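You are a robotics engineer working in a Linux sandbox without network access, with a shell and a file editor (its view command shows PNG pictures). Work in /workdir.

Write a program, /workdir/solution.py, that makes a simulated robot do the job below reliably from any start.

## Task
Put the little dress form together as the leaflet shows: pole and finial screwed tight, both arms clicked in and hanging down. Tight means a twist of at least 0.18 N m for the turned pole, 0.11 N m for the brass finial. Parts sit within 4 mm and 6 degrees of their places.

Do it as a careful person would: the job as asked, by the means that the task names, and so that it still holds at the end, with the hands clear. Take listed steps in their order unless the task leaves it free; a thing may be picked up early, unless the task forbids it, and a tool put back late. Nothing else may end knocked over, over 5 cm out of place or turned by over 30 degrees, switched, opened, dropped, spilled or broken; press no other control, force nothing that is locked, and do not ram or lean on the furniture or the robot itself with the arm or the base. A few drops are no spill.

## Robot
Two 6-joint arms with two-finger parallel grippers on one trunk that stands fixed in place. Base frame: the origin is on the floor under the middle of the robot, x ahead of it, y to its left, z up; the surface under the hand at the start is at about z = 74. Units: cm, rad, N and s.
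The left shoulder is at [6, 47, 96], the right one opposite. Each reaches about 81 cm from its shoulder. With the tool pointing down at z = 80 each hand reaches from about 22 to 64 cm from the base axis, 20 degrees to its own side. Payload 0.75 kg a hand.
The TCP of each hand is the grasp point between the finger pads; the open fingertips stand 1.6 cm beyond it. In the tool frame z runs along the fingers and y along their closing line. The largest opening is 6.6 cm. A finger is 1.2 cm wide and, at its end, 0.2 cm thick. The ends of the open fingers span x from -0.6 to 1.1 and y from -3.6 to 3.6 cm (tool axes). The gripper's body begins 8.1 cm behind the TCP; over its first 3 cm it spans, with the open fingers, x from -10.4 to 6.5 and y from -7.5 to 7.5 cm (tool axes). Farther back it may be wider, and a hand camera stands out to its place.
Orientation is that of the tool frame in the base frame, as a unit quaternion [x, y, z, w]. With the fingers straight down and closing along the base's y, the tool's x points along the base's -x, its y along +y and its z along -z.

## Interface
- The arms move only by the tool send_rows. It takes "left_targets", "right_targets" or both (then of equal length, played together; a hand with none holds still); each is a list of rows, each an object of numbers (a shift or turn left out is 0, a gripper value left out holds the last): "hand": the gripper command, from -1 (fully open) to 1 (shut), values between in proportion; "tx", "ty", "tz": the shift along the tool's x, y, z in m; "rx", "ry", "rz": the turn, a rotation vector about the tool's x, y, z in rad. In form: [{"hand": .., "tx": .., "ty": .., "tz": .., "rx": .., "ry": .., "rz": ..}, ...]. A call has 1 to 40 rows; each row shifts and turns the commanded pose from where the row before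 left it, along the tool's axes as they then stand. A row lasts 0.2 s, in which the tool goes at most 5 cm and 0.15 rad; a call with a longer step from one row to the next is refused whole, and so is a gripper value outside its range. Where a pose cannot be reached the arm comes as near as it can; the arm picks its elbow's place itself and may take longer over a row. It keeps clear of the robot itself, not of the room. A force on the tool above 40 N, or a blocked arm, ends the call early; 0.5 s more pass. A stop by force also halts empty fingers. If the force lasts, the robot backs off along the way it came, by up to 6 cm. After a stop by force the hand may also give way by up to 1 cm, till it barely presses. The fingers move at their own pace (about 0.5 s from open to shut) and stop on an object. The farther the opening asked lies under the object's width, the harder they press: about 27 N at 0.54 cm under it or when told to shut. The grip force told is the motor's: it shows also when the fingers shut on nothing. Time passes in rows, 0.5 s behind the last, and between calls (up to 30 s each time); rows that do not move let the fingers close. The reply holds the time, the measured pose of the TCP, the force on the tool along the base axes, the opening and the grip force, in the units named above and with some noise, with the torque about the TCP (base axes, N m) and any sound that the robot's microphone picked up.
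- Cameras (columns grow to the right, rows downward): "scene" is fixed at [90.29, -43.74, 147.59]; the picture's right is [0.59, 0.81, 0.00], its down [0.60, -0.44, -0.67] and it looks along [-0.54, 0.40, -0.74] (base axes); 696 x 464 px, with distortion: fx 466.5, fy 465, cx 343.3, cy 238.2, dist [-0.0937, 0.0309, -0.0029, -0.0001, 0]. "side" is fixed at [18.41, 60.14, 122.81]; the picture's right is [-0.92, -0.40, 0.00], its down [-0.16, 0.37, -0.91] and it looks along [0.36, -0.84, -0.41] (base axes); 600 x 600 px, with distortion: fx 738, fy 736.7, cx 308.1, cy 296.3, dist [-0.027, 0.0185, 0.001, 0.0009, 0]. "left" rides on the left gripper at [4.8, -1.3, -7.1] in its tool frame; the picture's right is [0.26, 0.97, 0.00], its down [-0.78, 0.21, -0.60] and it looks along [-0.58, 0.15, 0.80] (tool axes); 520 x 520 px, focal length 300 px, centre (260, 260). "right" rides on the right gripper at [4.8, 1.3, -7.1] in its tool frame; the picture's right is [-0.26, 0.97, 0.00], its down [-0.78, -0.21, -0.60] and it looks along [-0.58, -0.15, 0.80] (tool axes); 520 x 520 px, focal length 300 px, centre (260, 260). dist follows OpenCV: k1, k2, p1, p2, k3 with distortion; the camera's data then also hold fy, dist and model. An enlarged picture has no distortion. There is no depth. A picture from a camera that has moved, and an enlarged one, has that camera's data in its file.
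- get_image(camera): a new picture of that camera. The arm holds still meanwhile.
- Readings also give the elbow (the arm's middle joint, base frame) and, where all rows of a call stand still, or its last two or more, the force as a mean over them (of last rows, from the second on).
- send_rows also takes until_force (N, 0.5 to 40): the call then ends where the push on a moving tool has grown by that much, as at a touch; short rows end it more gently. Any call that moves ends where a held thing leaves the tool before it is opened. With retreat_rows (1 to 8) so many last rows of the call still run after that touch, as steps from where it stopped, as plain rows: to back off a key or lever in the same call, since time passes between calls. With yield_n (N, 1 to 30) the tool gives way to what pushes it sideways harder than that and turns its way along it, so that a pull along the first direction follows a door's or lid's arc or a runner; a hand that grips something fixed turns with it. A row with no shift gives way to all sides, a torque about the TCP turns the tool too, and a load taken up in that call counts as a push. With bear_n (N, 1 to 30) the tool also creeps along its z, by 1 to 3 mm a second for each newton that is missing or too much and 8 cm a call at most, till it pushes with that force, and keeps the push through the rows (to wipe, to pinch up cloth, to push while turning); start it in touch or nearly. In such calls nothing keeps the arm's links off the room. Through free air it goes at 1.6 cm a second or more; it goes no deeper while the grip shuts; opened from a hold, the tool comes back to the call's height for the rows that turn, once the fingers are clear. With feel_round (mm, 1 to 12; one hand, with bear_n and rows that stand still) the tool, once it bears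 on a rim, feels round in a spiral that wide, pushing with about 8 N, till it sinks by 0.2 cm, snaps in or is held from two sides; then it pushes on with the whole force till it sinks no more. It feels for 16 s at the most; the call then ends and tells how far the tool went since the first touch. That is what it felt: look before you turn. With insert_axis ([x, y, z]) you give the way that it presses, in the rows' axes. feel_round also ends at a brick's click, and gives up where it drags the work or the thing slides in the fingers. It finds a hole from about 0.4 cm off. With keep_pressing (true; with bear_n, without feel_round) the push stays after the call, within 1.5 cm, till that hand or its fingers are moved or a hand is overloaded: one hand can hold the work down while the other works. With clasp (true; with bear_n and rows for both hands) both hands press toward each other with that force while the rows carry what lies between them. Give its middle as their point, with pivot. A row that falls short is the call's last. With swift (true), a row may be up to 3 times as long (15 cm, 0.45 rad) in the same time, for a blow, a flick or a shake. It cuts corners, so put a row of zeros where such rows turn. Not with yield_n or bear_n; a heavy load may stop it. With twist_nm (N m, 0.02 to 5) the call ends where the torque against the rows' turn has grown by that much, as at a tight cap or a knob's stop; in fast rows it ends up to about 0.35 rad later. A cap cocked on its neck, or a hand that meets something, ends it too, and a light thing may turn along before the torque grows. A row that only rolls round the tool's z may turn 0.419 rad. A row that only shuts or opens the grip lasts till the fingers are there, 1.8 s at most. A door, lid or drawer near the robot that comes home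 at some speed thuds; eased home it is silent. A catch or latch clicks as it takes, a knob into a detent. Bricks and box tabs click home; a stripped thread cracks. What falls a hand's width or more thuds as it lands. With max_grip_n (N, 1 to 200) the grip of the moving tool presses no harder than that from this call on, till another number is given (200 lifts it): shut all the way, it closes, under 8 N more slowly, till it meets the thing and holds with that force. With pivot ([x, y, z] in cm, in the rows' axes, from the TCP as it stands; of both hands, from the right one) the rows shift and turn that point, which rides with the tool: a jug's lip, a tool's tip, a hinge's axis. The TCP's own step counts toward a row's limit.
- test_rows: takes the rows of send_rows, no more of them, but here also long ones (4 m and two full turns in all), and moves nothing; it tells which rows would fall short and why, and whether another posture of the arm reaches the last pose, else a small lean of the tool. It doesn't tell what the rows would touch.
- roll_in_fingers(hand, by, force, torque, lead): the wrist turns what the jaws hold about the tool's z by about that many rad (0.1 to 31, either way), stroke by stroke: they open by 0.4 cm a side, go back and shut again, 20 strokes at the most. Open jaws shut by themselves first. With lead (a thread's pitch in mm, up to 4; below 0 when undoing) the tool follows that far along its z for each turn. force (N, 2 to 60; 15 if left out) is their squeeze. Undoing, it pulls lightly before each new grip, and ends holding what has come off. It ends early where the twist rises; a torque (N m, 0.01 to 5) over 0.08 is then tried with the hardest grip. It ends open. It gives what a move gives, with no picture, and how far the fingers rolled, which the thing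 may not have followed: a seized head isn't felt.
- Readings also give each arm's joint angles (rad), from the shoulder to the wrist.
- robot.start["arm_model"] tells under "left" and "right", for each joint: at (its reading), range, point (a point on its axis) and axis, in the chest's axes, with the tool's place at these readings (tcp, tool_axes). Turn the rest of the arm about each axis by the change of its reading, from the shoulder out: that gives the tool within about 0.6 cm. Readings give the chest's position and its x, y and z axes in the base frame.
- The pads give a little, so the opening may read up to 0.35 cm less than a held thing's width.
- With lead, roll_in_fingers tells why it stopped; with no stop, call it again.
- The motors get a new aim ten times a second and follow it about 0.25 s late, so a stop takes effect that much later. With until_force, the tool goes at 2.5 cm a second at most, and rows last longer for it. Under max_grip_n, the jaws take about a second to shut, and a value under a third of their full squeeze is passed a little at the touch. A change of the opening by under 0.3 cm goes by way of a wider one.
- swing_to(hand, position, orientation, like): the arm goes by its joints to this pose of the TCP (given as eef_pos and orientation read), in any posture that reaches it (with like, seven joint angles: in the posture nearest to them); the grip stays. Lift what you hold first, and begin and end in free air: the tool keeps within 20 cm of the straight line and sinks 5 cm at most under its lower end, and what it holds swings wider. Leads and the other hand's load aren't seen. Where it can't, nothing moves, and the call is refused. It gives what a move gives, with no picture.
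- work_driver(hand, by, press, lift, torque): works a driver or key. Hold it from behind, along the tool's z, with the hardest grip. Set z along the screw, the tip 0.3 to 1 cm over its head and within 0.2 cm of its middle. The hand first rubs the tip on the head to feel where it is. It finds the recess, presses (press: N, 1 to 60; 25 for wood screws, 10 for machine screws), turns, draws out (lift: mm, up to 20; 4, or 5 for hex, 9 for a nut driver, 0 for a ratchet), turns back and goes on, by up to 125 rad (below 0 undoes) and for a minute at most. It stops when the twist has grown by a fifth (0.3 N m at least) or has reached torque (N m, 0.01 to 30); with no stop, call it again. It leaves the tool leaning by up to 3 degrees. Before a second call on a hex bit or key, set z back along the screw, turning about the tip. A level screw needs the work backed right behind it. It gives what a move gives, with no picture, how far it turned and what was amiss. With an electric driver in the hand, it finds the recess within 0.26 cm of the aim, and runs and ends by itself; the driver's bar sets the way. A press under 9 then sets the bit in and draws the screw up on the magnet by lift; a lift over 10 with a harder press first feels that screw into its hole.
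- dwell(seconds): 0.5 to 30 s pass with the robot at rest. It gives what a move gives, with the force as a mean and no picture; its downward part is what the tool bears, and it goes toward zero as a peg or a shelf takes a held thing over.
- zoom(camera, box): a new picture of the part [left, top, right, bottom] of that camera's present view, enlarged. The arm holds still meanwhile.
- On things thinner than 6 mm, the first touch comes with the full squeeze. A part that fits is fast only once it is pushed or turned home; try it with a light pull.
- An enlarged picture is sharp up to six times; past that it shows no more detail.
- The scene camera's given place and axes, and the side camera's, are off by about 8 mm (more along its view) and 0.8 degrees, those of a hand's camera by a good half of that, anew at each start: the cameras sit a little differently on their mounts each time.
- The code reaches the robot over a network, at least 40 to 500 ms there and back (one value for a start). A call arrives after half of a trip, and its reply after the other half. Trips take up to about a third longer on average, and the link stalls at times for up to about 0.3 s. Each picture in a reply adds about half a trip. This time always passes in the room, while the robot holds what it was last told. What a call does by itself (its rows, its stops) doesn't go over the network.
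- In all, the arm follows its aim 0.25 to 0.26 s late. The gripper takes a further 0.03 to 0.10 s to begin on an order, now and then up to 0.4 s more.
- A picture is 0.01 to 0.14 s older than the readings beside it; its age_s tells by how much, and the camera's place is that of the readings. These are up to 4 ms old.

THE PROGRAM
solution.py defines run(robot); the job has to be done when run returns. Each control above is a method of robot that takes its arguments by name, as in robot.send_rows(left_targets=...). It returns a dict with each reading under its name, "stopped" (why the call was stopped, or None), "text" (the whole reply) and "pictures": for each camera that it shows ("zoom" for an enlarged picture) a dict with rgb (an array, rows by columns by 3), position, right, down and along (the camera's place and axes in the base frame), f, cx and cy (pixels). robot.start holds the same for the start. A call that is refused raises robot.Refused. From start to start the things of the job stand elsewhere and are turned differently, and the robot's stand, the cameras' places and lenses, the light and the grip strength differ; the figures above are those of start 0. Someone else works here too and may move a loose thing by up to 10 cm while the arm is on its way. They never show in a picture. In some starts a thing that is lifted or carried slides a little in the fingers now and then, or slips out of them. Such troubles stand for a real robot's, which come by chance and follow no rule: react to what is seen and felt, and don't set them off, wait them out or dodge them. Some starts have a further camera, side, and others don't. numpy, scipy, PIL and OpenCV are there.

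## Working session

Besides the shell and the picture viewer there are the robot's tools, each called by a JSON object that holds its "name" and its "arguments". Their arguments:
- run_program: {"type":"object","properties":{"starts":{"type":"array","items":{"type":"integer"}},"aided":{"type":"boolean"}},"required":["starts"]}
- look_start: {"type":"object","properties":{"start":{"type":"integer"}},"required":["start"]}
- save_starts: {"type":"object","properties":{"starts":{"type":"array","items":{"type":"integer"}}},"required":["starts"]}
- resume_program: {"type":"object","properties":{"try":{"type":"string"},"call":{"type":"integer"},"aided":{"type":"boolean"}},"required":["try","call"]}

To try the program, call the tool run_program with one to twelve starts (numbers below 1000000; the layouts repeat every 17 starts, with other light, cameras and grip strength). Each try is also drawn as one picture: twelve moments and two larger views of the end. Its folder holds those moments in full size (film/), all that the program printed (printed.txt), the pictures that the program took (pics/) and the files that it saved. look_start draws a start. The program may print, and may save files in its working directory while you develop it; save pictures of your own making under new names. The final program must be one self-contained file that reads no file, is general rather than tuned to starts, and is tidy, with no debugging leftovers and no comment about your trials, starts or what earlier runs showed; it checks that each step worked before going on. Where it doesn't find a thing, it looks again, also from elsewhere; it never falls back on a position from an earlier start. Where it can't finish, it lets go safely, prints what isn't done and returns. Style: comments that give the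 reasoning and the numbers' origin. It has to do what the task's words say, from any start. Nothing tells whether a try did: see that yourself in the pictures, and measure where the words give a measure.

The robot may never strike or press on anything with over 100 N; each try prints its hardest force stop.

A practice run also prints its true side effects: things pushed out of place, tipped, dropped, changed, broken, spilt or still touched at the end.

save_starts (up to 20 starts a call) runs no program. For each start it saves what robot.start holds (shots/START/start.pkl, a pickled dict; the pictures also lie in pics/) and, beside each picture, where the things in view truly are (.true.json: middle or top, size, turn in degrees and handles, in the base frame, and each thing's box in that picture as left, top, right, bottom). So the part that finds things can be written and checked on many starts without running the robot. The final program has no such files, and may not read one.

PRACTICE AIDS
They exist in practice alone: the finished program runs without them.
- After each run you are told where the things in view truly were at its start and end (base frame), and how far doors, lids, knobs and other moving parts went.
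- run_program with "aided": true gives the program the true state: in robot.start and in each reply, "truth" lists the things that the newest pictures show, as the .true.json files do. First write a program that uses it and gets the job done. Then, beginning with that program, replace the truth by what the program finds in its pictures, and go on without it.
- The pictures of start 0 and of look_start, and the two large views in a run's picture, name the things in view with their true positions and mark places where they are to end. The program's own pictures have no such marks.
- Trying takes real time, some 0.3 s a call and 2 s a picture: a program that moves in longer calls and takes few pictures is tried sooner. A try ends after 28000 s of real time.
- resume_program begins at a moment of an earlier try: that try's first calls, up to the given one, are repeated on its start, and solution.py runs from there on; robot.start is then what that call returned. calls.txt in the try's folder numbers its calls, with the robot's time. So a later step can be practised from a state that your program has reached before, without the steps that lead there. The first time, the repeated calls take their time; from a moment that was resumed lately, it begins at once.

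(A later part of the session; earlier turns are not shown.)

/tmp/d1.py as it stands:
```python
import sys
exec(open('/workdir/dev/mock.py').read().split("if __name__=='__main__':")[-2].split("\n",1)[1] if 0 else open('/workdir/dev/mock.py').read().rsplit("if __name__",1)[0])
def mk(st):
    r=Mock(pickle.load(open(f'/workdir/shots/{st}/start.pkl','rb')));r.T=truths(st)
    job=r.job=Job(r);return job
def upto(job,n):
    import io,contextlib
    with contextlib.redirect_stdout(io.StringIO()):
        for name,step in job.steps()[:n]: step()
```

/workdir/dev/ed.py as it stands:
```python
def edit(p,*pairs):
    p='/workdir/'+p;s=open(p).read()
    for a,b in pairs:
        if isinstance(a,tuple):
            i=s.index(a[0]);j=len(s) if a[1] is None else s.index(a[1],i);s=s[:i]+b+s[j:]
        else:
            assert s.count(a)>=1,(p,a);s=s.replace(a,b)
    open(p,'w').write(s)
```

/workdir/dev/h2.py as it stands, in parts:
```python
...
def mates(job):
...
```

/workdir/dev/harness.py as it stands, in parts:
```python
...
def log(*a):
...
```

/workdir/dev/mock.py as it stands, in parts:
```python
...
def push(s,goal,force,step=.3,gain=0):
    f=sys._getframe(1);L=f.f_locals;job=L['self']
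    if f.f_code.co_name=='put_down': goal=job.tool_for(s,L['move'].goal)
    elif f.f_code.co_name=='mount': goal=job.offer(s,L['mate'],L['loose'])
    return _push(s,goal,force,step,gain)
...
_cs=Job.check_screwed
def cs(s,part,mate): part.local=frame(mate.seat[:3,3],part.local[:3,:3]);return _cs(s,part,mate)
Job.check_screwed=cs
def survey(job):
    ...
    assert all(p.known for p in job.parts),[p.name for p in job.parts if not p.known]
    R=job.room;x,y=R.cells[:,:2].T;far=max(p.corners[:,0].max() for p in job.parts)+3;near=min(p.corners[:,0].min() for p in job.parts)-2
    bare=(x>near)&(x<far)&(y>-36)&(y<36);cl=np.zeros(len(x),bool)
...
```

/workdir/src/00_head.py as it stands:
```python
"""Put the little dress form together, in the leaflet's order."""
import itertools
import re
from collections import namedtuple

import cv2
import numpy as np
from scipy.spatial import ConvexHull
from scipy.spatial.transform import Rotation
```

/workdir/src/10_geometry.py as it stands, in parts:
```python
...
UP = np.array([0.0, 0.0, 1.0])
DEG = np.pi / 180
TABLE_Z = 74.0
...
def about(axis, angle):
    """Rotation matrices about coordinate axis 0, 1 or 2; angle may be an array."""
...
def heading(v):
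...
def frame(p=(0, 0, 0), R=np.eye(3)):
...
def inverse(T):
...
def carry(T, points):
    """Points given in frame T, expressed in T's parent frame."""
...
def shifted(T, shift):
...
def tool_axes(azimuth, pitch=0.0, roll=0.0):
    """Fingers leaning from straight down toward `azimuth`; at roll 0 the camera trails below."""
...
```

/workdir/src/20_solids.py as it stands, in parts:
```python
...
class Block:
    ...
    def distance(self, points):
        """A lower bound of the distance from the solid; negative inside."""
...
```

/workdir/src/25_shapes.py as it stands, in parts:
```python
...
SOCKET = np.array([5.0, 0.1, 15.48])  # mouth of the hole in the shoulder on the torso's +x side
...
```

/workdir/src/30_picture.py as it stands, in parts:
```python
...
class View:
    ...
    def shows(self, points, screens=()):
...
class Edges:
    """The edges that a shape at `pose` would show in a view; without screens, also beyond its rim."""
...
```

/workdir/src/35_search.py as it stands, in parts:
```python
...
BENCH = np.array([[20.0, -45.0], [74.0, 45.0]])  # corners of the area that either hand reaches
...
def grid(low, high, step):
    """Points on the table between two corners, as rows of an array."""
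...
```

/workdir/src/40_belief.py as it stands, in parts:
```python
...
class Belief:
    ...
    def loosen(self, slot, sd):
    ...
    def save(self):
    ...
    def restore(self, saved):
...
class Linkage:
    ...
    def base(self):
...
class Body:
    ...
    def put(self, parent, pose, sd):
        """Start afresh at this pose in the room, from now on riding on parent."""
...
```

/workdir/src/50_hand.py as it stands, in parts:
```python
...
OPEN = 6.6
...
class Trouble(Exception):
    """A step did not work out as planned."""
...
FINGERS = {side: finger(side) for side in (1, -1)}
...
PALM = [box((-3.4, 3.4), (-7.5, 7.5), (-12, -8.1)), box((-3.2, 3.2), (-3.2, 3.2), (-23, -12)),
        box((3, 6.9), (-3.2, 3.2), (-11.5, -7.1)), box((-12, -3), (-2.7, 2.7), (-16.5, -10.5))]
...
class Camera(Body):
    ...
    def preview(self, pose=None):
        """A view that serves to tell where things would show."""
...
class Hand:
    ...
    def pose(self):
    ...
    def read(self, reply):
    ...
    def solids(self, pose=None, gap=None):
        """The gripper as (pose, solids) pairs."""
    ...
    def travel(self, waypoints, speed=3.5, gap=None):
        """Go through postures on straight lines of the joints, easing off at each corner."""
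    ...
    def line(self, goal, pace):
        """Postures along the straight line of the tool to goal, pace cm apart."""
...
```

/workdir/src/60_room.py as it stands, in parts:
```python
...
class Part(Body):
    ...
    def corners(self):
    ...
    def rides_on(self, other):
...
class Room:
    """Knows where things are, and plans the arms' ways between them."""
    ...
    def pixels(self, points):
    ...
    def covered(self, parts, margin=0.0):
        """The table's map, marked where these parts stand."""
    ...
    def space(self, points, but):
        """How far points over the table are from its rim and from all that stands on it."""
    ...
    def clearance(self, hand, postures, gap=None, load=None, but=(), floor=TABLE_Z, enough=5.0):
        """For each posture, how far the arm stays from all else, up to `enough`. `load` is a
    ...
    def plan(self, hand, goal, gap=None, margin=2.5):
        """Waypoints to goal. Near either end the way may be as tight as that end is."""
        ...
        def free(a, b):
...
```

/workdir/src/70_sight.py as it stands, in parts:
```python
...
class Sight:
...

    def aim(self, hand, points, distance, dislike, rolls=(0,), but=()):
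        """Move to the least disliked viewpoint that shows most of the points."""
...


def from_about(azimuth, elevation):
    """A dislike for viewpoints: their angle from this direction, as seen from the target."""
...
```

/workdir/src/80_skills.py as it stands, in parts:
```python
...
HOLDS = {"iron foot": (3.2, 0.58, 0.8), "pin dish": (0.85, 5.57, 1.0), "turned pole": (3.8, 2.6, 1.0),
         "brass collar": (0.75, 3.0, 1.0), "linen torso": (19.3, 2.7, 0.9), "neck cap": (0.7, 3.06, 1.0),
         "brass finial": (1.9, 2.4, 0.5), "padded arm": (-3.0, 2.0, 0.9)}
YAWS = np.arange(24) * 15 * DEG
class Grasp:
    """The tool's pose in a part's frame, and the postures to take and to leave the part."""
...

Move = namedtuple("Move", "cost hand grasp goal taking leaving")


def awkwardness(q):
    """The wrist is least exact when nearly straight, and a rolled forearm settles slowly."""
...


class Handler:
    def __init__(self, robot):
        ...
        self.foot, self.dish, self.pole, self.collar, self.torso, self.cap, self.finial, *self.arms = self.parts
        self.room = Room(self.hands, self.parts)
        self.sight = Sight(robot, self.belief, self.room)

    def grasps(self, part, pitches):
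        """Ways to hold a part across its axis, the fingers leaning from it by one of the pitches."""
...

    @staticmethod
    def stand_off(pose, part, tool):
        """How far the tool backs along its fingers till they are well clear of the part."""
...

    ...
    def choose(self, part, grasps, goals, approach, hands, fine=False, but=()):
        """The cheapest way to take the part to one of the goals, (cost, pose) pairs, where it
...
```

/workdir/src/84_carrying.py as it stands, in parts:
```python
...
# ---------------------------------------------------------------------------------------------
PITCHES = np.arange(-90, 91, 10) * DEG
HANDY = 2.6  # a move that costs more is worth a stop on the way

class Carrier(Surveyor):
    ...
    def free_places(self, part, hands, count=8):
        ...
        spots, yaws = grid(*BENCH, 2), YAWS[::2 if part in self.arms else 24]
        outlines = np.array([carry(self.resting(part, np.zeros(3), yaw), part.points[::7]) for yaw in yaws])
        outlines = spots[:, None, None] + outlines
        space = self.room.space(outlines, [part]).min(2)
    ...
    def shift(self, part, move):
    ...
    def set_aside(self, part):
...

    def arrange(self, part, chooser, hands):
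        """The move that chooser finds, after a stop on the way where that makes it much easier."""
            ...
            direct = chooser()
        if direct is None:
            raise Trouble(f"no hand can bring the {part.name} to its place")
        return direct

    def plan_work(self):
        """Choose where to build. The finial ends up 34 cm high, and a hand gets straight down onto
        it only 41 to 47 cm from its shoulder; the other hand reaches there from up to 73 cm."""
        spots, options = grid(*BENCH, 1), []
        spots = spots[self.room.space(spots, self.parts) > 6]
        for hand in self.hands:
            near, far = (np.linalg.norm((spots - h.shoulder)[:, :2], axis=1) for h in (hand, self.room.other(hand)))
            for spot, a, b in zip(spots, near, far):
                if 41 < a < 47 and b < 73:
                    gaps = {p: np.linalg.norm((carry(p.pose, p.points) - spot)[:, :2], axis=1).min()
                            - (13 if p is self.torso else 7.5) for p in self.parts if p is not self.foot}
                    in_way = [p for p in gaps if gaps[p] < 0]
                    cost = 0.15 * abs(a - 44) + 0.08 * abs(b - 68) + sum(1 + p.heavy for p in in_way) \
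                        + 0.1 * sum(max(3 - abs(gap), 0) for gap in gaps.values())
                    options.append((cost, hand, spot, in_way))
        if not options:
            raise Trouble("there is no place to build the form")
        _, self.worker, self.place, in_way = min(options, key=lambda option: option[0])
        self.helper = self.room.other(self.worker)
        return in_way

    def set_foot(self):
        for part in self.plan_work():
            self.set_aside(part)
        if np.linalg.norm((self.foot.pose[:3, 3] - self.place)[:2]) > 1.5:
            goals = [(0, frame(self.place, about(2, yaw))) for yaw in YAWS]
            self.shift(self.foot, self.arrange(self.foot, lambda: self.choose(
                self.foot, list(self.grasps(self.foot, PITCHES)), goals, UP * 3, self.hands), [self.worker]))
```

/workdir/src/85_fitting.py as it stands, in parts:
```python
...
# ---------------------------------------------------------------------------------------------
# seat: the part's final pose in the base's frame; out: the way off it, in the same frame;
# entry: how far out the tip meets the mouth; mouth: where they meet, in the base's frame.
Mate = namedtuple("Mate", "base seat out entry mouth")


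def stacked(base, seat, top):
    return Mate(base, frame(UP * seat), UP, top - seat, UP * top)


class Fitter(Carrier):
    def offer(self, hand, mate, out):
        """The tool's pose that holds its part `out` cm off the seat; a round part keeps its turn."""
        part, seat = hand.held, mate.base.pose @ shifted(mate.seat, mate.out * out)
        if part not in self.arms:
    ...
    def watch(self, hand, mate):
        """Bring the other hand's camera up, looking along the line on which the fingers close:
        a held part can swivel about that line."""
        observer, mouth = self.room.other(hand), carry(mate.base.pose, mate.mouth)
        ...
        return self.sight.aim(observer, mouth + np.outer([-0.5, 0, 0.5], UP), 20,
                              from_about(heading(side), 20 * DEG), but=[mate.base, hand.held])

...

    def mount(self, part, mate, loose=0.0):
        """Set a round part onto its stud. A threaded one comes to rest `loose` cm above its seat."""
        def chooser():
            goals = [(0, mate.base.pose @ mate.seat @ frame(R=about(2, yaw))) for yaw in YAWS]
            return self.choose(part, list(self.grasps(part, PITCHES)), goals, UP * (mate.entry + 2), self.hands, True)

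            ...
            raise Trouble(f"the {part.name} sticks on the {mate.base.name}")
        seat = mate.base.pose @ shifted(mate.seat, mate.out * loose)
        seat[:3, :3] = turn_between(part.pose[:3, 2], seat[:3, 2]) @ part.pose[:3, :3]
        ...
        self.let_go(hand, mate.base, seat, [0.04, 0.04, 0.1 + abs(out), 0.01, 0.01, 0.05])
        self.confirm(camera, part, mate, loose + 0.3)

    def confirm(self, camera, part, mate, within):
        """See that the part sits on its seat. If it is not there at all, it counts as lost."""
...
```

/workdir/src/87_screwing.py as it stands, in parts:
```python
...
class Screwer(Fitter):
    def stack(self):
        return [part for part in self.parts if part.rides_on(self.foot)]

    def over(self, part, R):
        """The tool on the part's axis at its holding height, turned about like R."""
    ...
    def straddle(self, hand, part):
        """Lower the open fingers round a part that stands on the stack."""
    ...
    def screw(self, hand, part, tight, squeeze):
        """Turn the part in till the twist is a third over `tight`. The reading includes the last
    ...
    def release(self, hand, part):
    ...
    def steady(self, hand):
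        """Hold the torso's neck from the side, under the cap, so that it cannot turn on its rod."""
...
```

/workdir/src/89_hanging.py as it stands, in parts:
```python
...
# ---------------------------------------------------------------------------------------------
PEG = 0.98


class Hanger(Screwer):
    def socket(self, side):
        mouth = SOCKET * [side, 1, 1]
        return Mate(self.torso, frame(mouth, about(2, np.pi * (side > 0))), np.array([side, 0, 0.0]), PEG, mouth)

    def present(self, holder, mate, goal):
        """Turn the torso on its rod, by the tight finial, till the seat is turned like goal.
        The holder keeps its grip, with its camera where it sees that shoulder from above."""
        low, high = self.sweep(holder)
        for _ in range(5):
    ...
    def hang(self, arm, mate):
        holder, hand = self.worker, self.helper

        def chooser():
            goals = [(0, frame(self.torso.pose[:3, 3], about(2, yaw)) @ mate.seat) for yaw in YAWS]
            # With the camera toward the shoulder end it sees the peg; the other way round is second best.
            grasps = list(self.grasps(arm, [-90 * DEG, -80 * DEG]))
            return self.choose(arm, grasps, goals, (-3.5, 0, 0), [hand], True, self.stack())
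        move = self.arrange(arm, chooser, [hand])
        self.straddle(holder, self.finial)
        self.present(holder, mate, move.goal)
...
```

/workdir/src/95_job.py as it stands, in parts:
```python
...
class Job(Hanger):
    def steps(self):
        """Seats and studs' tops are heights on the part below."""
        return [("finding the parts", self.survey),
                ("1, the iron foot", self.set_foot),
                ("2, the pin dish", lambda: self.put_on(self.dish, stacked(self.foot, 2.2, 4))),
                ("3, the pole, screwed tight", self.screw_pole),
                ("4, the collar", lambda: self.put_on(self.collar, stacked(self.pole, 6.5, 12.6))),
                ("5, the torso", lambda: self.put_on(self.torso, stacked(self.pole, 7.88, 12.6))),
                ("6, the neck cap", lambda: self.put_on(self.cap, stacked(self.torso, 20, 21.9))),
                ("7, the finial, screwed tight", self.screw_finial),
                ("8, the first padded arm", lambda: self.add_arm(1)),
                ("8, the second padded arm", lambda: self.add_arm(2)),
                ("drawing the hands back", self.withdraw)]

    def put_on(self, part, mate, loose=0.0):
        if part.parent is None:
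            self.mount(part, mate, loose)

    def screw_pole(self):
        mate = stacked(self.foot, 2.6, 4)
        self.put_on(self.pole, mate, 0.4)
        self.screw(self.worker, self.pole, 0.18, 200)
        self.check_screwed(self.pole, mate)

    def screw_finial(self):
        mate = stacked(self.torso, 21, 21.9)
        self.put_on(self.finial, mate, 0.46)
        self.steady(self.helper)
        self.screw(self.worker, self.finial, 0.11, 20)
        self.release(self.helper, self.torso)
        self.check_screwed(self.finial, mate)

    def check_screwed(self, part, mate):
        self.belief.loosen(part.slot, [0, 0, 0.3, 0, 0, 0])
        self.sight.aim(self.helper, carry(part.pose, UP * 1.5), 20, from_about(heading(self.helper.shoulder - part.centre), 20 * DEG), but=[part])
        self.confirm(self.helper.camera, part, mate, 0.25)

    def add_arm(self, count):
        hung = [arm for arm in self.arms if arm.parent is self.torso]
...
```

```bash
cd /workdir && export OMP_NUM_THREADS=1 OPENBLAS_NUM_THREADS=1; python3 - <<'E'
exec(open('dev/ed.py').read())
edit('src/00_head.py',("import itertools\n","import heapq\nimport itertools\n"))
edit('src/70_sight.py',(("    def aim(self","def from_about"),'''    def aim(self, hand, points, distance, dislike, rolls=(0,), but=(), part=None):
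        """Move to the least disliked viewpoint that shows most of the points. It is disliked the
        more, the less it shows of the edges of `part`."""
        points = np.atleast_2d(points)
        viewpoints = self.viewpoints(hand, points.mean(0), distance * np.array([1, 1.3, 1.7]), rolls)
        queue = sorted((dislike(direction) + 0.8 * np.log(far / distance) + 0.06 * np.abs(q - hand.joints).sum()
                        + 0.15 * abs(q[3]) + 0.3 * (q[4] < 0), False, tuple(q)) for q, direction, far in viewpoints)
        screens, ways_tried = self.room.screens(hand.camera, [hand, *but]), 0
        while queue and ways_tried < 4:
            cost, checked, q = heapq.heappop(queue)
            if checked:
                try:
                    way = self.room.plan(hand, np.array(q), OPEN)
                except Trouble:
                    ways_tried += 1
                    continue
                hand.travel(way, gap=OPEN)
                return True
            view = hand.camera.preview(hand.linkage.tool(np.array(q)) @ hand.camera.local)
            if view.shows(points, screens).mean() >= 0.7 and \\
                    self.room.clearance(hand, q, OPEN, floor=self.room.floor - 0.5, enough=3.5)[0] >= 3:
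                if part is not None:
                    hiding = self.room.screens(hand.camera, [hand, part])
                    cost += 6 * max(0.5 - Edges(view, part.solids, part.pose, hiding, 2).share, 0)
                heapq.heappush(queue, (cost, True, q))
        return False


'''))
edit('src/85_fitting.py',("but=[mate.base, hand.held])","but=[mate.base, hand.held], part=hand.held)"),
 ("""looking along the line on which the fingers close:
        a held part can swivel about that line.""","""looking as nearly along the line on which the fingers
        close as they allow: a held part can swivel about that line."""))
edit('src/84_carrying.py',("PITCHES = np.arange(-90, 91, 10) * DEG\n",""),("list(self.grasps(part, PITCHES))","self.grasps(part)"),("list(self.grasps(self.foot, PITCHES))","self.grasps(self.foot)"))
edit('src/85_fitting.py',("list(self.grasps(part, PITCHES))","self.grasps(part)"))
edit('src/89_hanging.py',("list(self.grasps(arm, [-90 * DEG, -80 * DEG]))","self.grasps(arm, (-100, -90, -80))"))
edit('src/80_skills.py',(("    def grasps(self","    @staticmethod\n    def stand_off"),'''    def grasps(self, part, pitches=range(-140, 141, 10)):
        """Ways to hold a part across its axis, the fingers leaning from it by so many degrees."""
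        height, width, beyond = HOLDS[part.name]
        # A padded arm is pinched in line with its peg, which leaves the peg's way free.
        azimuths, ideal = ((np.pi / 2, -np.pi / 2), 90) if part in self.arms else (YAWS, 0)
        grasps = []
        for pitch, azimuth in itertools.product(pitches, azimuths):
            R = tool_axes(azimuth, pitch * DEG)
            tool = part.pose @ part.solids[0].pose @ frame(UP * height - R[:, 2] * beyond, R)
            if abs(tool[2, 1]) < 0.3 and tool[2, 2] < 0.05:
                lowest = carry(tool, FINGERS[1].corners)[:, 2].min()
                local = inverse(part.pose) @ shifted(tool, UP * max(TABLE_Z + 0.22 - lowest, 0))
                if min(block.distance(carry(inverse(local), part.points)).min() for block in PALM) > 0.2:
                    lean = abs(abs(pitch) - ideal) * DEG
                    grasps.append(Grasp(local, width, lean * (0.3 if part is self.torso else 1.2)))
        return grasps

'''))
E
cat > /tmp/mall.sh <<'E'
cd /workdir; export OMP_NUM_THREADS=1 OPENBLAS_NUM_THREADS=1
(python3 dev/mock.py 0 1 2 3 4 5 6 7 8 > /tmp/m1.txt 2>&1 &  python3 dev/mock.py 9 10 11 12 13 14 15 16 > /tmp/m2.txt 2>&1; wait)
cat /tmp/m1.txt /tmp/m2.txt | sed -e "s/ cpu [0-9]*\.[0-9]$//" -e "s/cost //; s/pitch /p/; s/    arrange /  /; s/[(')]//g; s/ -> .*//; s/left/L/; s/right/R/; s/  */ /g; s/\(iron\|pin\|turned\|brass\|linen\|neck\|padded\) //g; s/, \([LR]\)/ \1/; s/plan_work//; s/array//" | tr '\n' ';' | sed 's/START/\nS/g' | cut -c1-420; echo
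E
bash /tmp/mall.sh
```

```text
S 0;  L, [35., 14., 74.], []; foot R 1.0 p30; shift foot R 1.0 p30; dish L 1.0 p20; pole L 0.6 p20; collar R 2.0 p40; torso R 1.4 p70; cap L 0.8 p10; finial L 0.8 p10; arm R 0.8 p90; arm R 0.8 p90; end t 752 calls 316 pics 101 cpu 12;
S 1;  L, [35., 14., 74.], []; foot L 0.0 p0; shift foot L 0.0 p0; dish L 0.5 p10; pole L 0.2 p10; collar R 2.3 p40; torso L 0.5 p50; shift cap R 1.8 p30; cap L 0.8 p10; shift finial R 0.9 p0; finial L 0.8 p10; arm R 0.8 p90; arm R 0.8 p90; end t 797 calls 339 pics 109 cpu 33;
S 2;  L, [36., 15., 74.], []; foot L 0.0 p0; shift foot L 0.0 p0; dish L 0.3 p0; pole L 1.2 p40; collar L 0.6 p0; torso L 0.3 p40; shift cap R 1.3 p20; cap L 0.9 p10; shift finial R 1.0 p10; finial L 0.8 p10; arm R 0.8 p90; arm R 0.8 p90; end t 818 calls 347 pics 112 cpu 36;
S 3;  L, [35., 14., 74.], []; foot L 0.0 p0; shift foot L 0.0 p0; dish L 0.3 p0; pole R 1.0 p40; collar L 0.7 p10; torso L 0.3 p40; cap L 1.5 p30; shift finial R 1.4 p10; finial L 0.8 p10; arm R 0.8 p90; arm R 0.8 p90; end t 792 calls 329 pics 104 cpu 23;
S 4;  L, [37., 16., 74.], []; foot R 1.4 p40; shift foot R 1.4 p40; dish L 0.3 p0; pole L 1.2 p40; collar L 0.5 p0; torso L 0.2 p40; cap L 1.5 p30; shift finial R 0.9 p10; finial L 0.8 p10; arm R 0.8 p90; arm R 0.8 p90; end t 804 calls 332 pics 107 cpu 22;
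S 5;  L, [32., 13., 74.], [dish]; shift dish R 0.8 p10; foot L 0.2 p10; shift foot L 0.2 p10; dish R 1.4 p30; pole L 0.0 p0; collar L 1.0 p10; torso L 0.1 p20; cap L 1.1 p20; finial L 1.3 p20; arm R 1.1 p100; shift arm R 1.2 p110; arm R 0.6 p90; end t 852 calls 344 pics 109 cpu 17;
S 6;  L, [36., 15., 74.], [cap]; shift cap L 0.9 p0; foot L 0.0 p0; shift foot L 0.0 p0; dish L 0.3 p0; pole L 0.6 p20; shift collar R 2.4 p10; collar L 0.5 p0; torso L 0.2 p20; cap L 1.5 p10; finial L 1.1 p20; arm R 0.9 p90; shift arm R 1.4 p110; arm R 0.6 p90; end t 874 calls 362 pics 115 cpu 27;
S 7;  L, [39., 18., 74.], []; foot L 1.0 p30; shift foot L 1.0 p30; dish L 0.3 p0; pole L 0.2 p10; collar L 0.5 p0; torso L 1.0 p60; cap L 1.1 p20; shift finial R 2.1 p40; finial L 0.8 p10; arm R 0.9 p90; arm R 0.8 p90; end t 782 calls 327 pics 105 cpu 18;
S 8;  L, [32., 12., 74.], []; foot L 0.0 p0; shift foot L 0.0 p0; dish L 0.4 p0; pole R 0.7 p30; collar R 1.9 p40; torso L 1.0 p60; shift cap R 1.5 p20; cap L 0.8 p10; finial L 1.1 p10; arm R 0.8 p90; arm R 0.8 p90; end t 806 calls 327 pics 104 cpu 24;
S 9;  R, [ 39., -18., 74.], [torso]; shift torso R 1.3 p0; foot R 1.0 p30; shift foot R 1.0 p30; shift dish L 1.5 p10; dish R 0.3 p0; shift pole L 2.4 p40; pole R 0.0 p0; shift collar L 1.3 p10; collar R 0.5 p0; torso R 0.1 p10; cap R 1.3 p30; shift finial L 2.2 p30; finial R 0.8 p10; TROUBLE 8, the first arm no hand can bring the arm to its place [add_arm, hang, g, arrange]; end t 761 calls 323 pics 95 cpu 40;
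S 10;  R, [ 39., -18., 74.], [arm]; shift arm R 1.1 p90; foot R 0.3 p10; shift foot R 0.3 p10; shift dish L 2.1 p10; dish R 0.3 p0; shift pole L 1.4 p0; pole R 0.0 p0; collar R 0.5 p0; torso R 0.5 p50; cap R 0.8 p10; finial R 1.7 p40; TROUBLE 8, the first arm no hand can bring the arm to its place [add_arm, hang, g, arrange]; end t 705 calls 294 pics 85 cpu 32;
S 11;  L, [35., 14., 74.], [cap]; shift cap R 1.6 p30; foot L 0.0 p0; shift foot L 0.0 p0; dish L 0.4 p0; pole L 0.0 p0; collar L 2.5 p40; torso L 0.1 p10; shift cap R 1.1 p0; cap L 1.0 p10; finial L 1.4 p30; arm R 1.1 p100; TROUBLE 8, the second arm no hand can bring the arm to its place [add_arm, hang, g, arrange]; end t 737 calls 309 pics 94 cpu 26;
S 12;  L, [33., 12., 74.], [collar]; shift collar R 0.6 p0; foot L 0.0 p0; shift foot L 0.0 p0; dish L 0.4 p0; pole L 0.0 p0; collar R 1.8 p40; torso L 0.2 p20; cap L 1.1 p20; finial L 0.8 p10; shift arm R 1.3 p110; arm R 0.6 p90; TROUBLE 8, the second arm no hand can bring the arm to its place [add_arm, hang, g, arrange]; end t 707 calls 308 pics 94 cpu 12;
S 13;  L, [34., 13., 74.], [dish]; shift dish L 1.0 p0; foot L 0.3 p10; shift foot L 0.3 p10; dish L 0.3 p0; pole R 1.4 p30; collar L 0.5 p0; torso L 0.5 p50; shift cap R 1.4 p20; cap L 0.9 p10; finial L 1.3 p20; arm R 0.8 p90; arm R 0.8 p90; end t 804 calls 337 pics 110 cpu 26;
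S 14;  L, [37., 16., 74.], []; foot L 0.0 p0; shift foot L 0.0 p0; dish L 0.3 p0; pole L 0.6 p20; collar L 0.6 p0; torso L 0.2 p40; cap L 1.7 p20; shift finial R 1.7 p20; finial L 0.8 p10; arm R 0.8 p90; arm R 1.1 p100; end t 780 calls 326 pics 105 cpu 21;
S 15;  L, [35., 15., 74.], []; foot R 1.0 p30; shift foot R 1.0 p30; dish L 1.0 p20; pole R 1.5 p40; collar L 0.6 p0; torso R 1.5 p70; cap L 0.8 p0; finial L 1.4 p30; arm R 0.8 p90; shift arm R 0.9 p100; arm R 0.8 p90; end t 828 calls 335 pics 107 cpu 11;
S 16;  L, [35., 14., 74.], [finial]; shift finial L 0.9 p0; foot L 0.3 p10; shift foot L 0.3 p10; dish L 0.9 p20; pole L 1.2 p40; collar L 0.5 p0; torso L 0.3 p40; cap L 1.3 p20; finial L 0.8 p10; arm R 0.8 p90; arm R 1.1 p100; end t 809 calls 334 pics 107 cpu 13;
```

```bash
cd /workdir && export OMP_NUM_THREADS=1 OPENBLAS_NUM_THREADS=1; cat > /tmp/d2.py <<'E'
exec(open('/tmp/d1.py').read())
ims=[]
for st in (5,9,10,11,12,6):
    job=mk(st);job.survey();R=job.room
    im=np.dstack([R.bare*120]*3).astype(np.uint8);im[R.covered(job.parts)]=(255,200,0);im[R.covered([job.torso])]=(255,0,0)
    im=cv2.resize(im,None,fx=3,fy=3,interpolation=0)
    for h in job.hands:
        for r in(41,47,58,73): cv2.circle(im,tuple(np.rint(R.pixels(h.shoulder)*3).astype(int)),r*6,(0,255,0) if h.side=='left' else (0,160,255))
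    job.plan_work();cv2.circle(im,tuple(np.rint(R.pixels(job.place)*3).astype(int)),33,(255,255,255))
    im=np.ascontiguousarray(im[::-1,::-1]);cv2.putText(im,str(st),(5,20),0,.7,(255,255,255));ims.append(im)
cv2.imwrite('/tmp/a.png',np.vstack([np.hstack(ims[i:i+2]) for i in(0,2,4)])[:,:,::-1])
E
python3 /tmp/d2.py
```

```text
    plan_work ('left', array([32., 13., 74.]), ['pin dish']) cpu 0.0
    plan_work ('right', array([ 39., -18.,  74.]), ['linen torso']) cpu 0.0
    plan_work ('right', array([ 39., -18.,  74.]), ['padded arm']) cpu 0.0
    plan_work ('left', array([35., 14., 74.]), ['neck cap']) cpu 0.0
    plan_work ('left', array([33., 12., 74.]), ['brass collar']) cpu 0.0
    plan_work ('left', array([36., 15., 74.]), ['neck cap']) cpu 0.0
```

View /tmp/a.png

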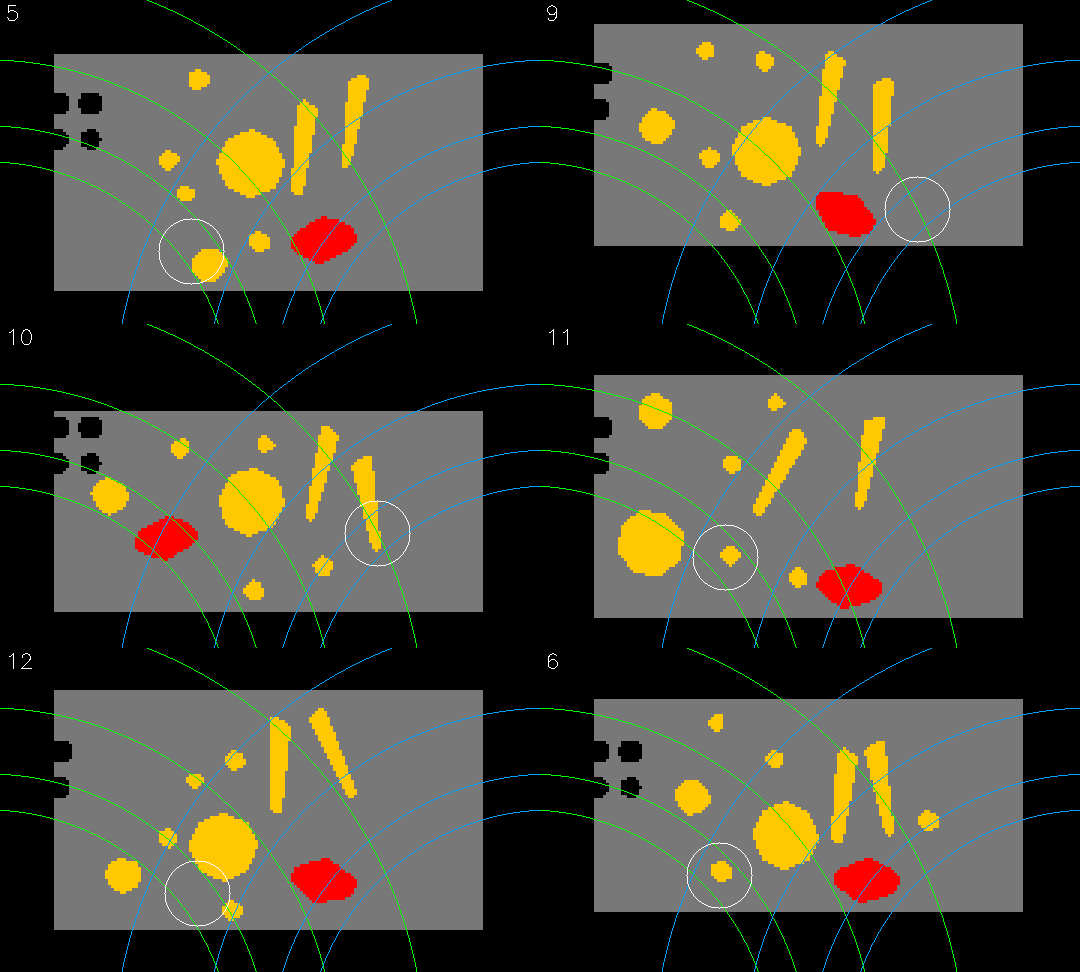

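```bash
cd /workdir && export OMP_NUM_THREADS=1 OPENBLAS_NUM_THREADS=1; python3 - <<'E'
exec(open('dev/ed.py').read())
edit('src/84_carrying.py',(("    def plan_work(self)",None),'''    def plan_work(self):
        """Choose where to build. The finial ends up 34 cm high, and a hand gets straight down onto
        it only 41 to 47 cm from its shoulder; the other hand reaches there from up to 73 cm.
        Each part that has to be shifted, being in the way or too far from its hand, costs about 1."""
        spots, options = grid(*BENCH, 1), []
        spots = spots[self.room.space(spots, self.parts) > 6]
        for hand, other in (self.hands, self.hands[::-1]):
            near, far = (np.linalg.norm((spots - h.shoulder)[:, :2], axis=1) for h in (hand, other))
            relays = sum(np.linalg.norm((p.centre - (other if p in self.arms else hand).shoulder)[:2]) > 62
                         for p in self.parts)
            for spot, a, b in zip(spots, near, far):
                if 41 < a < 47 and b < 73:
                    gaps = {p: np.linalg.norm((carry(p.pose, p.points) - spot)[:, :2], axis=1).min()
                            - (13 if p is self.torso else 7.5) for p in self.parts if p is not self.foot}
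                    in_way = [p for p in gaps if gaps[p] < 0]
                    cost = 0.15 * abs(a - 44) + 0.08 * abs(b - 68) + sum(1 + p.heavy for p in in_way) \\
                        + 0.7 * relays + 0.1 * sum(max(3 - abs(gap), 0) for gap in gaps.values())
                    options.append((cost, hand, spot, in_way))
        if not options:
            raise Trouble("there is no place to build the form")
        _, self.worker, self.place, in_way = min(options, key=lambda option: option[0])
        self.helper = self.room.other(self.worker)
        return in_way

    def fetch_arm(self, arm, yaws=YAWS):
        """The helper's move that takes a padded arm to the shoulder of the torso, turned to suit.
        With its camera toward the arm's upper end, it sees the peg."""
        goals = [(0, frame(self.torso.pose[:3, 3], about(2, yaw)) @ self.socket(1).seat) for yaw in yaws]
        return self.choose(arm, self.grasps(arm, (-100, -90, -80)), goals, (-3.5, 0, 0), [self.helper], True, self.stack())

    def as_if_built(self, action):
        """The action's result with the form standing in its place."""
        saved = self.belief.save()
        self.foot.put(None, frame(self.place), np.zeros(6))
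        for part, mate in self.mates.items():
            part.put(mate.base, mate.base.pose @ mate.seat, np.zeros(6))
        result = action()
        self.belief.restore(saved)
        return result

    def set_foot(self):
        for part in self.plan_work():
            self.set_aside(part)
        # Later on the form would stand in the way of shifting the padded arms.
        for arm in sorted(self.arms, key=lambda a: np.linalg.norm(a.centre - self.helper.shoulder)):
            self.arrange(arm, lambda: self.as_if_built(lambda: self.fetch_arm(arm)), [self.helper], False)
        if np.linalg.norm((self.foot.pose[:3, 3] - self.place)[:2]) > 1.5:
            goals = [(0, frame(self.place, about(2, yaw))) for yaw in YAWS]
            self.shift(self.foot, self.arrange(self.foot, lambda: self.choose(
                self.foot, self.grasps(self.foot), goals, UP * 3, self.hands), [self.worker]))
'''),
("def arrange(self, part, chooser, hands):","def arrange(self, part, chooser, hands, needed=True):"),
("        if direct is None:\n            raise","        if direct is None and needed:\n            raise"),
("def fetch_arm(self, arm, yaws=YAWS)","def fetch_arm(self, arm)"),("for yaw in yaws]\n        return self.choose(arm","for yaw in YAWS]\n        return self.choose(arm"))
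edit('src/85_fitting.py',(("# seat: the part's","class Fitter"),""),
 ("def mount(self, part, mate, loose=0.0):\n        \"\"\"Set a round part onto its stud. A threaded one comes to rest `loose` cm above its seat.\"\"\"\n","def mount(self, part):\n        \"\"\"Set a round part onto its stud.\"\"\"\n        mate = self.mates[part]\n\n"),
 ("- loose\n","- mate.loose\n"),("mate.out * loose","mate.out * mate.loose"),("mate, loose + 0.3","mate, mate.loose + 0.3"))
edit('src/80_skills.py',("def awkwardness(q):",'''# seat: the part's final pose in the base's frame; out: the way off it, in the same frame;
# entry: how far out the tip meets the mouth; mouth: where they meet, in the base's frame;
# loose: how far out a threaded part comes to rest before it is turned.
Mate = namedtuple("Mate", "base seat out entry mouth loose")
PEG = 0.98


def stacked(base, seat, top, loose=0.0):
    """The seat and the stud's top are heights on the base."""
    return Mate(base, frame(UP * seat), UP, top - seat, UP * top, loose)


def awkwardness(q):'''),
("Move = namedtuple(\"Move\", \"cost hand grasp goal taking leaving\")\n\n\n","Move = namedtuple(\"Move\", \"cost hand grasp goal taking leaving\")\n"),
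("        self.room = Room(self.hands, self.parts)\n",'''        self.mates = {self.dish: stacked(self.foot, 2.2, 4), self.pole: stacked(self.foot, 2.6, 4, 0.4),
                      self.collar: stacked(self.pole, 6.5, 12.6), self.torso: stacked(self.pole, 7.88, 12.6),
                      self.cap: stacked(self.torso, 20, 21.9), self.finial: stacked(self.torso, 21, 21.9, 0.46)}
        self.room = Room(self.hands, self.parts)
'''),
("    def grasps(self",'''    def socket(self, side):
        mouth = SOCKET * [side, 1, 1]
        return Mate(self.torso, frame(mouth, about(2, np.pi * (side > 0))), np.array([side, 0, 0.0]), PEG, mouth, 0.0)

    def stack(self):
        return [part for part in self.parts if part.rides_on(self.foot)]

    def grasps(self'''))
edit('src/87_screwing.py',(("    def stack(self)","    def over("),""))
edit('src/89_hanging.py',("PEG = 0.98\n\n\n",""),(("    def socket(self","    def present("),""),
 (("        def chooser():","        self.straddle(holder"),"        move = self.arrange(arm, lambda: self.fetch_arm(arm), [hand])\n"),("self.worker, self.helper\n\n","self.worker, self.helper\n"))
edit('src/95_job.py',(("    def steps(self)","    def add_arm("),'''    def steps(self):
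        return [("finding the parts", self.survey),
                ("1, the iron foot", self.set_foot),
                ("2, the pin dish", lambda: self.put_on(self.dish)),
                ("3, the pole, screwed tight", self.screw_pole),
                ("4, the collar", lambda: self.put_on(self.collar)),
                ("5, the torso", lambda: self.put_on(self.torso)),
                ("6, the neck cap", lambda: self.put_on(self.cap)),
                ("7, the finial, screwed tight", self.screw_finial),
                ("8, the first padded arm", lambda: self.add_arm(1)),
                ("8, the second padded arm", lambda: self.add_arm(2)),
                ("drawing the hands back", self.withdraw)]

    def put_on(self, part):
        if part.parent is None:
            self.mount(part)

    def screw_pole(self):
        self.put_on(self.pole)
        self.screw(self.worker, self.pole, 0.18, 200)
        self.check_screwed(self.pole)

    def screw_finial(self):
        self.put_on(self.finial)
        self.steady(self.helper)
        self.screw(self.worker, self.finial, 0.11, 20)
        self.release(self.helper, self.torso)
        self.check_screwed(self.finial)

    def check_screwed(self, part):
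        self.belief.loosen(part.slot, [0, 0, 0.3, 0, 0, 0])
        from_side = from_about(heading(self.helper.shoulder - part.centre), 20 * DEG)
        self.sight.aim(self.helper, carry(part.pose, UP * 1.5), 20, from_side, but=[part])
        self.confirm(self.helper.camera, part, self.mates[part], 0.25)

'''))
edit('dev/mock.py',("L['loose']","L['mate'].loose"),("def cs(s,part,mate): part.local=frame(mate.seat[:3,3],part.local[:3,:3]);return _cs(s,part,mate)","def cs(s,part): part.local=frame(s.mates[part].seat[:3,3],part.local[:3,:3]);return _cs(s,part)"),
("near=min(p.corners[:,0].min() for p in job.parts)-2","near=min(31,min(p.corners[:,0].min() for p in job.parts)-2)"))
E
bash /tmp/mall.sh
```

```text
S 0;  L, [35., 14., 74.], []; arm R 0.8 p90; arm R 0.8 p90; foot R 1.0 p30; shift foot R 1.0 p30; dish L 1.0 p20; pole L 0.6 p20; collar R 2.0 p40; torso R 1.4 p70; cap L 0.8 p10; finial L 0.8 p10; arm R 0.8 p90; arm R 0.8 p90; end t 752 calls 316 pics 101 cpu 13;
S 1;  L, [35., 14., 74.], []; arm R 0.8 p90; arm R 0.8 p90; foot L 0.0 p0; shift foot L 0.0 p0; dish L 0.5 p10; pole L 0.2 p10; collar R 2.3 p40; torso L 0.5 p50; shift cap R 1.8 p30; cap L 0.8 p10; shift finial R 0.9 p0; finial L 0.8 p10; arm R 0.8 p90; arm R 0.8 p90; end t 796 calls 339 pics 109 cpu 34;
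S 2;  L, [36., 15., 74.], []; arm R 0.8 p90; arm R 0.8 p90; foot L 0.0 p0; shift foot L 0.0 p0; dish L 0.3 p0; pole L 1.2 p40; collar L 0.6 p0; torso L 0.3 p40; shift cap R 1.3 p20; cap L 0.9 p10; shift finial R 1.0 p10; finial L 0.8 p10; arm R 0.8 p90; arm R 0.8 p90; end t 818 calls 347 pics 112 cpu 36;
S 3;  L, [35., 14., 74.], []; arm R 0.8 p90; arm R 0.8 p90; foot L 0.0 p0; shift foot L 0.0 p0; dish L 0.3 p0; pole R 1.0 p40; collar L 0.7 p10; torso L 0.3 p40; cap L 1.5 p30; shift finial R 1.4 p10; finial L 0.8 p10; arm R 0.8 p90; arm R 0.8 p90; end t 792 calls 329 pics 104 cpu 23;
S 4;  L, [37., 16., 74.], []; arm R 0.8 p90; arm R 0.8 p90; foot R 1.4 p40; shift foot R 1.4 p40; dish L 0.3 p0; pole L 1.2 p40; collar L 0.5 p0; torso L 0.2 p40; cap L 1.5 p30; shift finial R 0.9 p10; finial L 0.8 p10; arm R 0.8 p90; arm R 0.8 p90; end t 804 calls 332 pics 107 cpu 24;
S 5;  L, [32., 13., 74.], [dish]; shift dish R 0.8 p10; arm R 1.1 p100; shift arm R 2.3 p110; arm R 0.6 p90; foot L 0.2 p10; shift foot L 0.2 p10; dish R 1.4 p30; pole L 0.0 p0; collar L 1.0 p10; torso L 0.1 p20; cap L 1.1 p20; finial L 1.3 p20; arm R 0.6 p90; arm R 1.1 p100; end t 868 calls 351 pics 111 cpu 18;
S 6;  L, [36., 15., 74.], [cap]; shift cap L 0.9 p0; arm R 0.9 p90; shift arm R 1.9 p110; arm R 0.6 p90; foot L 0.0 p0; shift foot L 0.0 p0; dish L 0.3 p0; pole L 0.6 p20; shift collar R 2.3 p10; collar L 0.5 p0; torso L 0.2 p20; cap L 1.5 p10; finial L 1.1 p20; arm R 0.6 p90; arm R 0.9 p90; end t 892 calls 368 pics 117 cpu 31;
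S 7;  L, [39., 18., 74.], []; arm R 0.9 p90; arm R 0.8 p90; foot L 1.0 p30; shift foot L 1.0 p30; dish L 0.3 p0; pole L 0.2 p10; collar L 0.5 p0; torso L 1.0 p60; cap L 1.1 p20; shift finial R 2.1 p40; finial L 0.8 p10; arm R 0.9 p90; arm R 0.8 p90; end t 782 calls 327 pics 105 cpu 19;
S 8;  L, [32., 12., 74.], []; arm R 0.8 p90; arm R 0.8 p90; foot L 0.0 p0; shift foot L 0.0 p0; dish L 0.4 p0; pole R 0.7 p30; collar R 1.9 p40; torso L 1.0 p60; shift cap R 1.5 p20; cap L 0.8 p10; finial L 1.1 p10; arm R 0.8 p90; arm R 0.8 p90; end t 806 calls 327 pics 104 cpu 25;
S 9;  L, [38., 16., 74.], [cap]; shift cap L 0.9 p0; arm R 1.1 p100; arm, None; foot L 0.0 p0; shift foot L 0.0 p0; dish L 0.3 p0; pole L 1.2 p40; collar L 0.6 p0; torso L 0.1 p20; cap L 1.4 p20; finial L 1.3 p30; arm R 1.1 p100; TROUBLE 8, the second arm no hand can bring the arm to its place [add_arm, hang, g, arrange]; end t 695 calls 298 pics 92 cpu 12;
S 10;  L, [35., 14., 74.], [torso]; shift torso R 1.7 p50; arm R 0.8 p90; arm R 1.1 p100; foot L 0.0 p0; shift foot L 0.0 p0; dish L 0.4 p0; pole L 0.0 p0; collar L 0.8 p10; torso R 1.2 p90; cap L 1.0 p10; finial L 1.7 p40; arm R 0.8 p90; arm R 1.1 p100; end t 771 calls 327 pics 104 cpu 14;
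S 11;  L, [35., 14., 74.], [cap]; shift cap R 1.6 p30; arm R 1.1 p100; arm, None; foot L 0.0 p0; shift foot L 0.0 p0; dish L 0.4 p0; pole L 0.0 p0; collar L 2.5 p40; torso L 0.1 p10; shift cap R 1.1 p0; cap L 1.0 p10; finial L 1.4 p30; arm R 1.1 p100; TROUBLE 8, the second arm no hand can bring the arm to its place [add_arm, hang, g, arrange]; end t 737 calls 309 pics 94 cpu 26;
S 12;  L, [33., 12., 74.], [collar]; shift collar R 0.6 p0; shift arm R 2.0 p110; arm R 0.7 p90; arm, None; foot L 0.0 p0; shift foot L 0.0 p0; dish L 0.4 p0; pole L 0.0 p0; collar R 1.8 p40; torso L 0.2 p20; cap L 1.1 p20; finial L 0.8 p10; arm R 0.7 p90; TROUBLE 8, the second arm no hand can bring the arm to its place [add_arm, hang, g, arrange]; end t 714 calls 308 pics 94 cpu 13;
S 13;  L, [34., 13., 74.], [dish]; shift dish L 1.0 p0; arm R 0.8 p90; arm R 0.8 p90; foot L 0.3 p10; shift foot L 0.3 p10; dish L 0.3 p0; pole R 1.4 p30; collar L 0.5 p0; torso L 0.5 p50; shift cap R 1.4 p20; cap L 0.9 p10; finial L 1.3 p20; arm R 0.8 p90; arm R 0.8 p90; end t 804 calls 337 pics 110 cpu 27;
S 14;  L, [37., 16., 74.], []; arm R 0.8 p90; arm R 1.1 p100; foot L 0.0 p0; shift foot L 0.0 p0; dish L 0.3 p0; pole L 0.6 p20; collar L 0.6 p0; torso L 0.2 p40; cap L 1.7 p20; shift finial R 1.7 p20; finial L 0.8 p10; arm R 0.8 p90; arm R 1.1 p100; end t 780 calls 326 pics 105 cpu 24;
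S 15;  L, [35., 15., 74.], []; arm R 0.8 p90; shift arm R 2.0 p100; arm R 0.8 p90; foot R 1.0 p30; shift foot R 1.0 p30; dish L 1.0 p20; pole R 1.5 p40; collar L 0.6 p0; torso R 1.5 p70; cap L 0.8 p0; finial L 1.9 p30; arm R 0.8 p90; arm R 0.8 p90; end t 814 calls 331 pics 105 cpu 18;
S 16;  L, [35., 14., 74.], [finial]; shift finial L 0.9 p0; arm R 0.8 p90; arm R 1.1 p100; foot L 0.3 p10; shift foot L 0.3 p10; dish L 0.9 p20; pole L 1.2 p40; collar L 0.5 p0; torso L 0.3 p40; cap L 1.3 p20; finial L 0.8 p10; arm R 0.8 p90; arm R 1.1 p100; end t 811 calls 335 pics 107 cpu 14;
```

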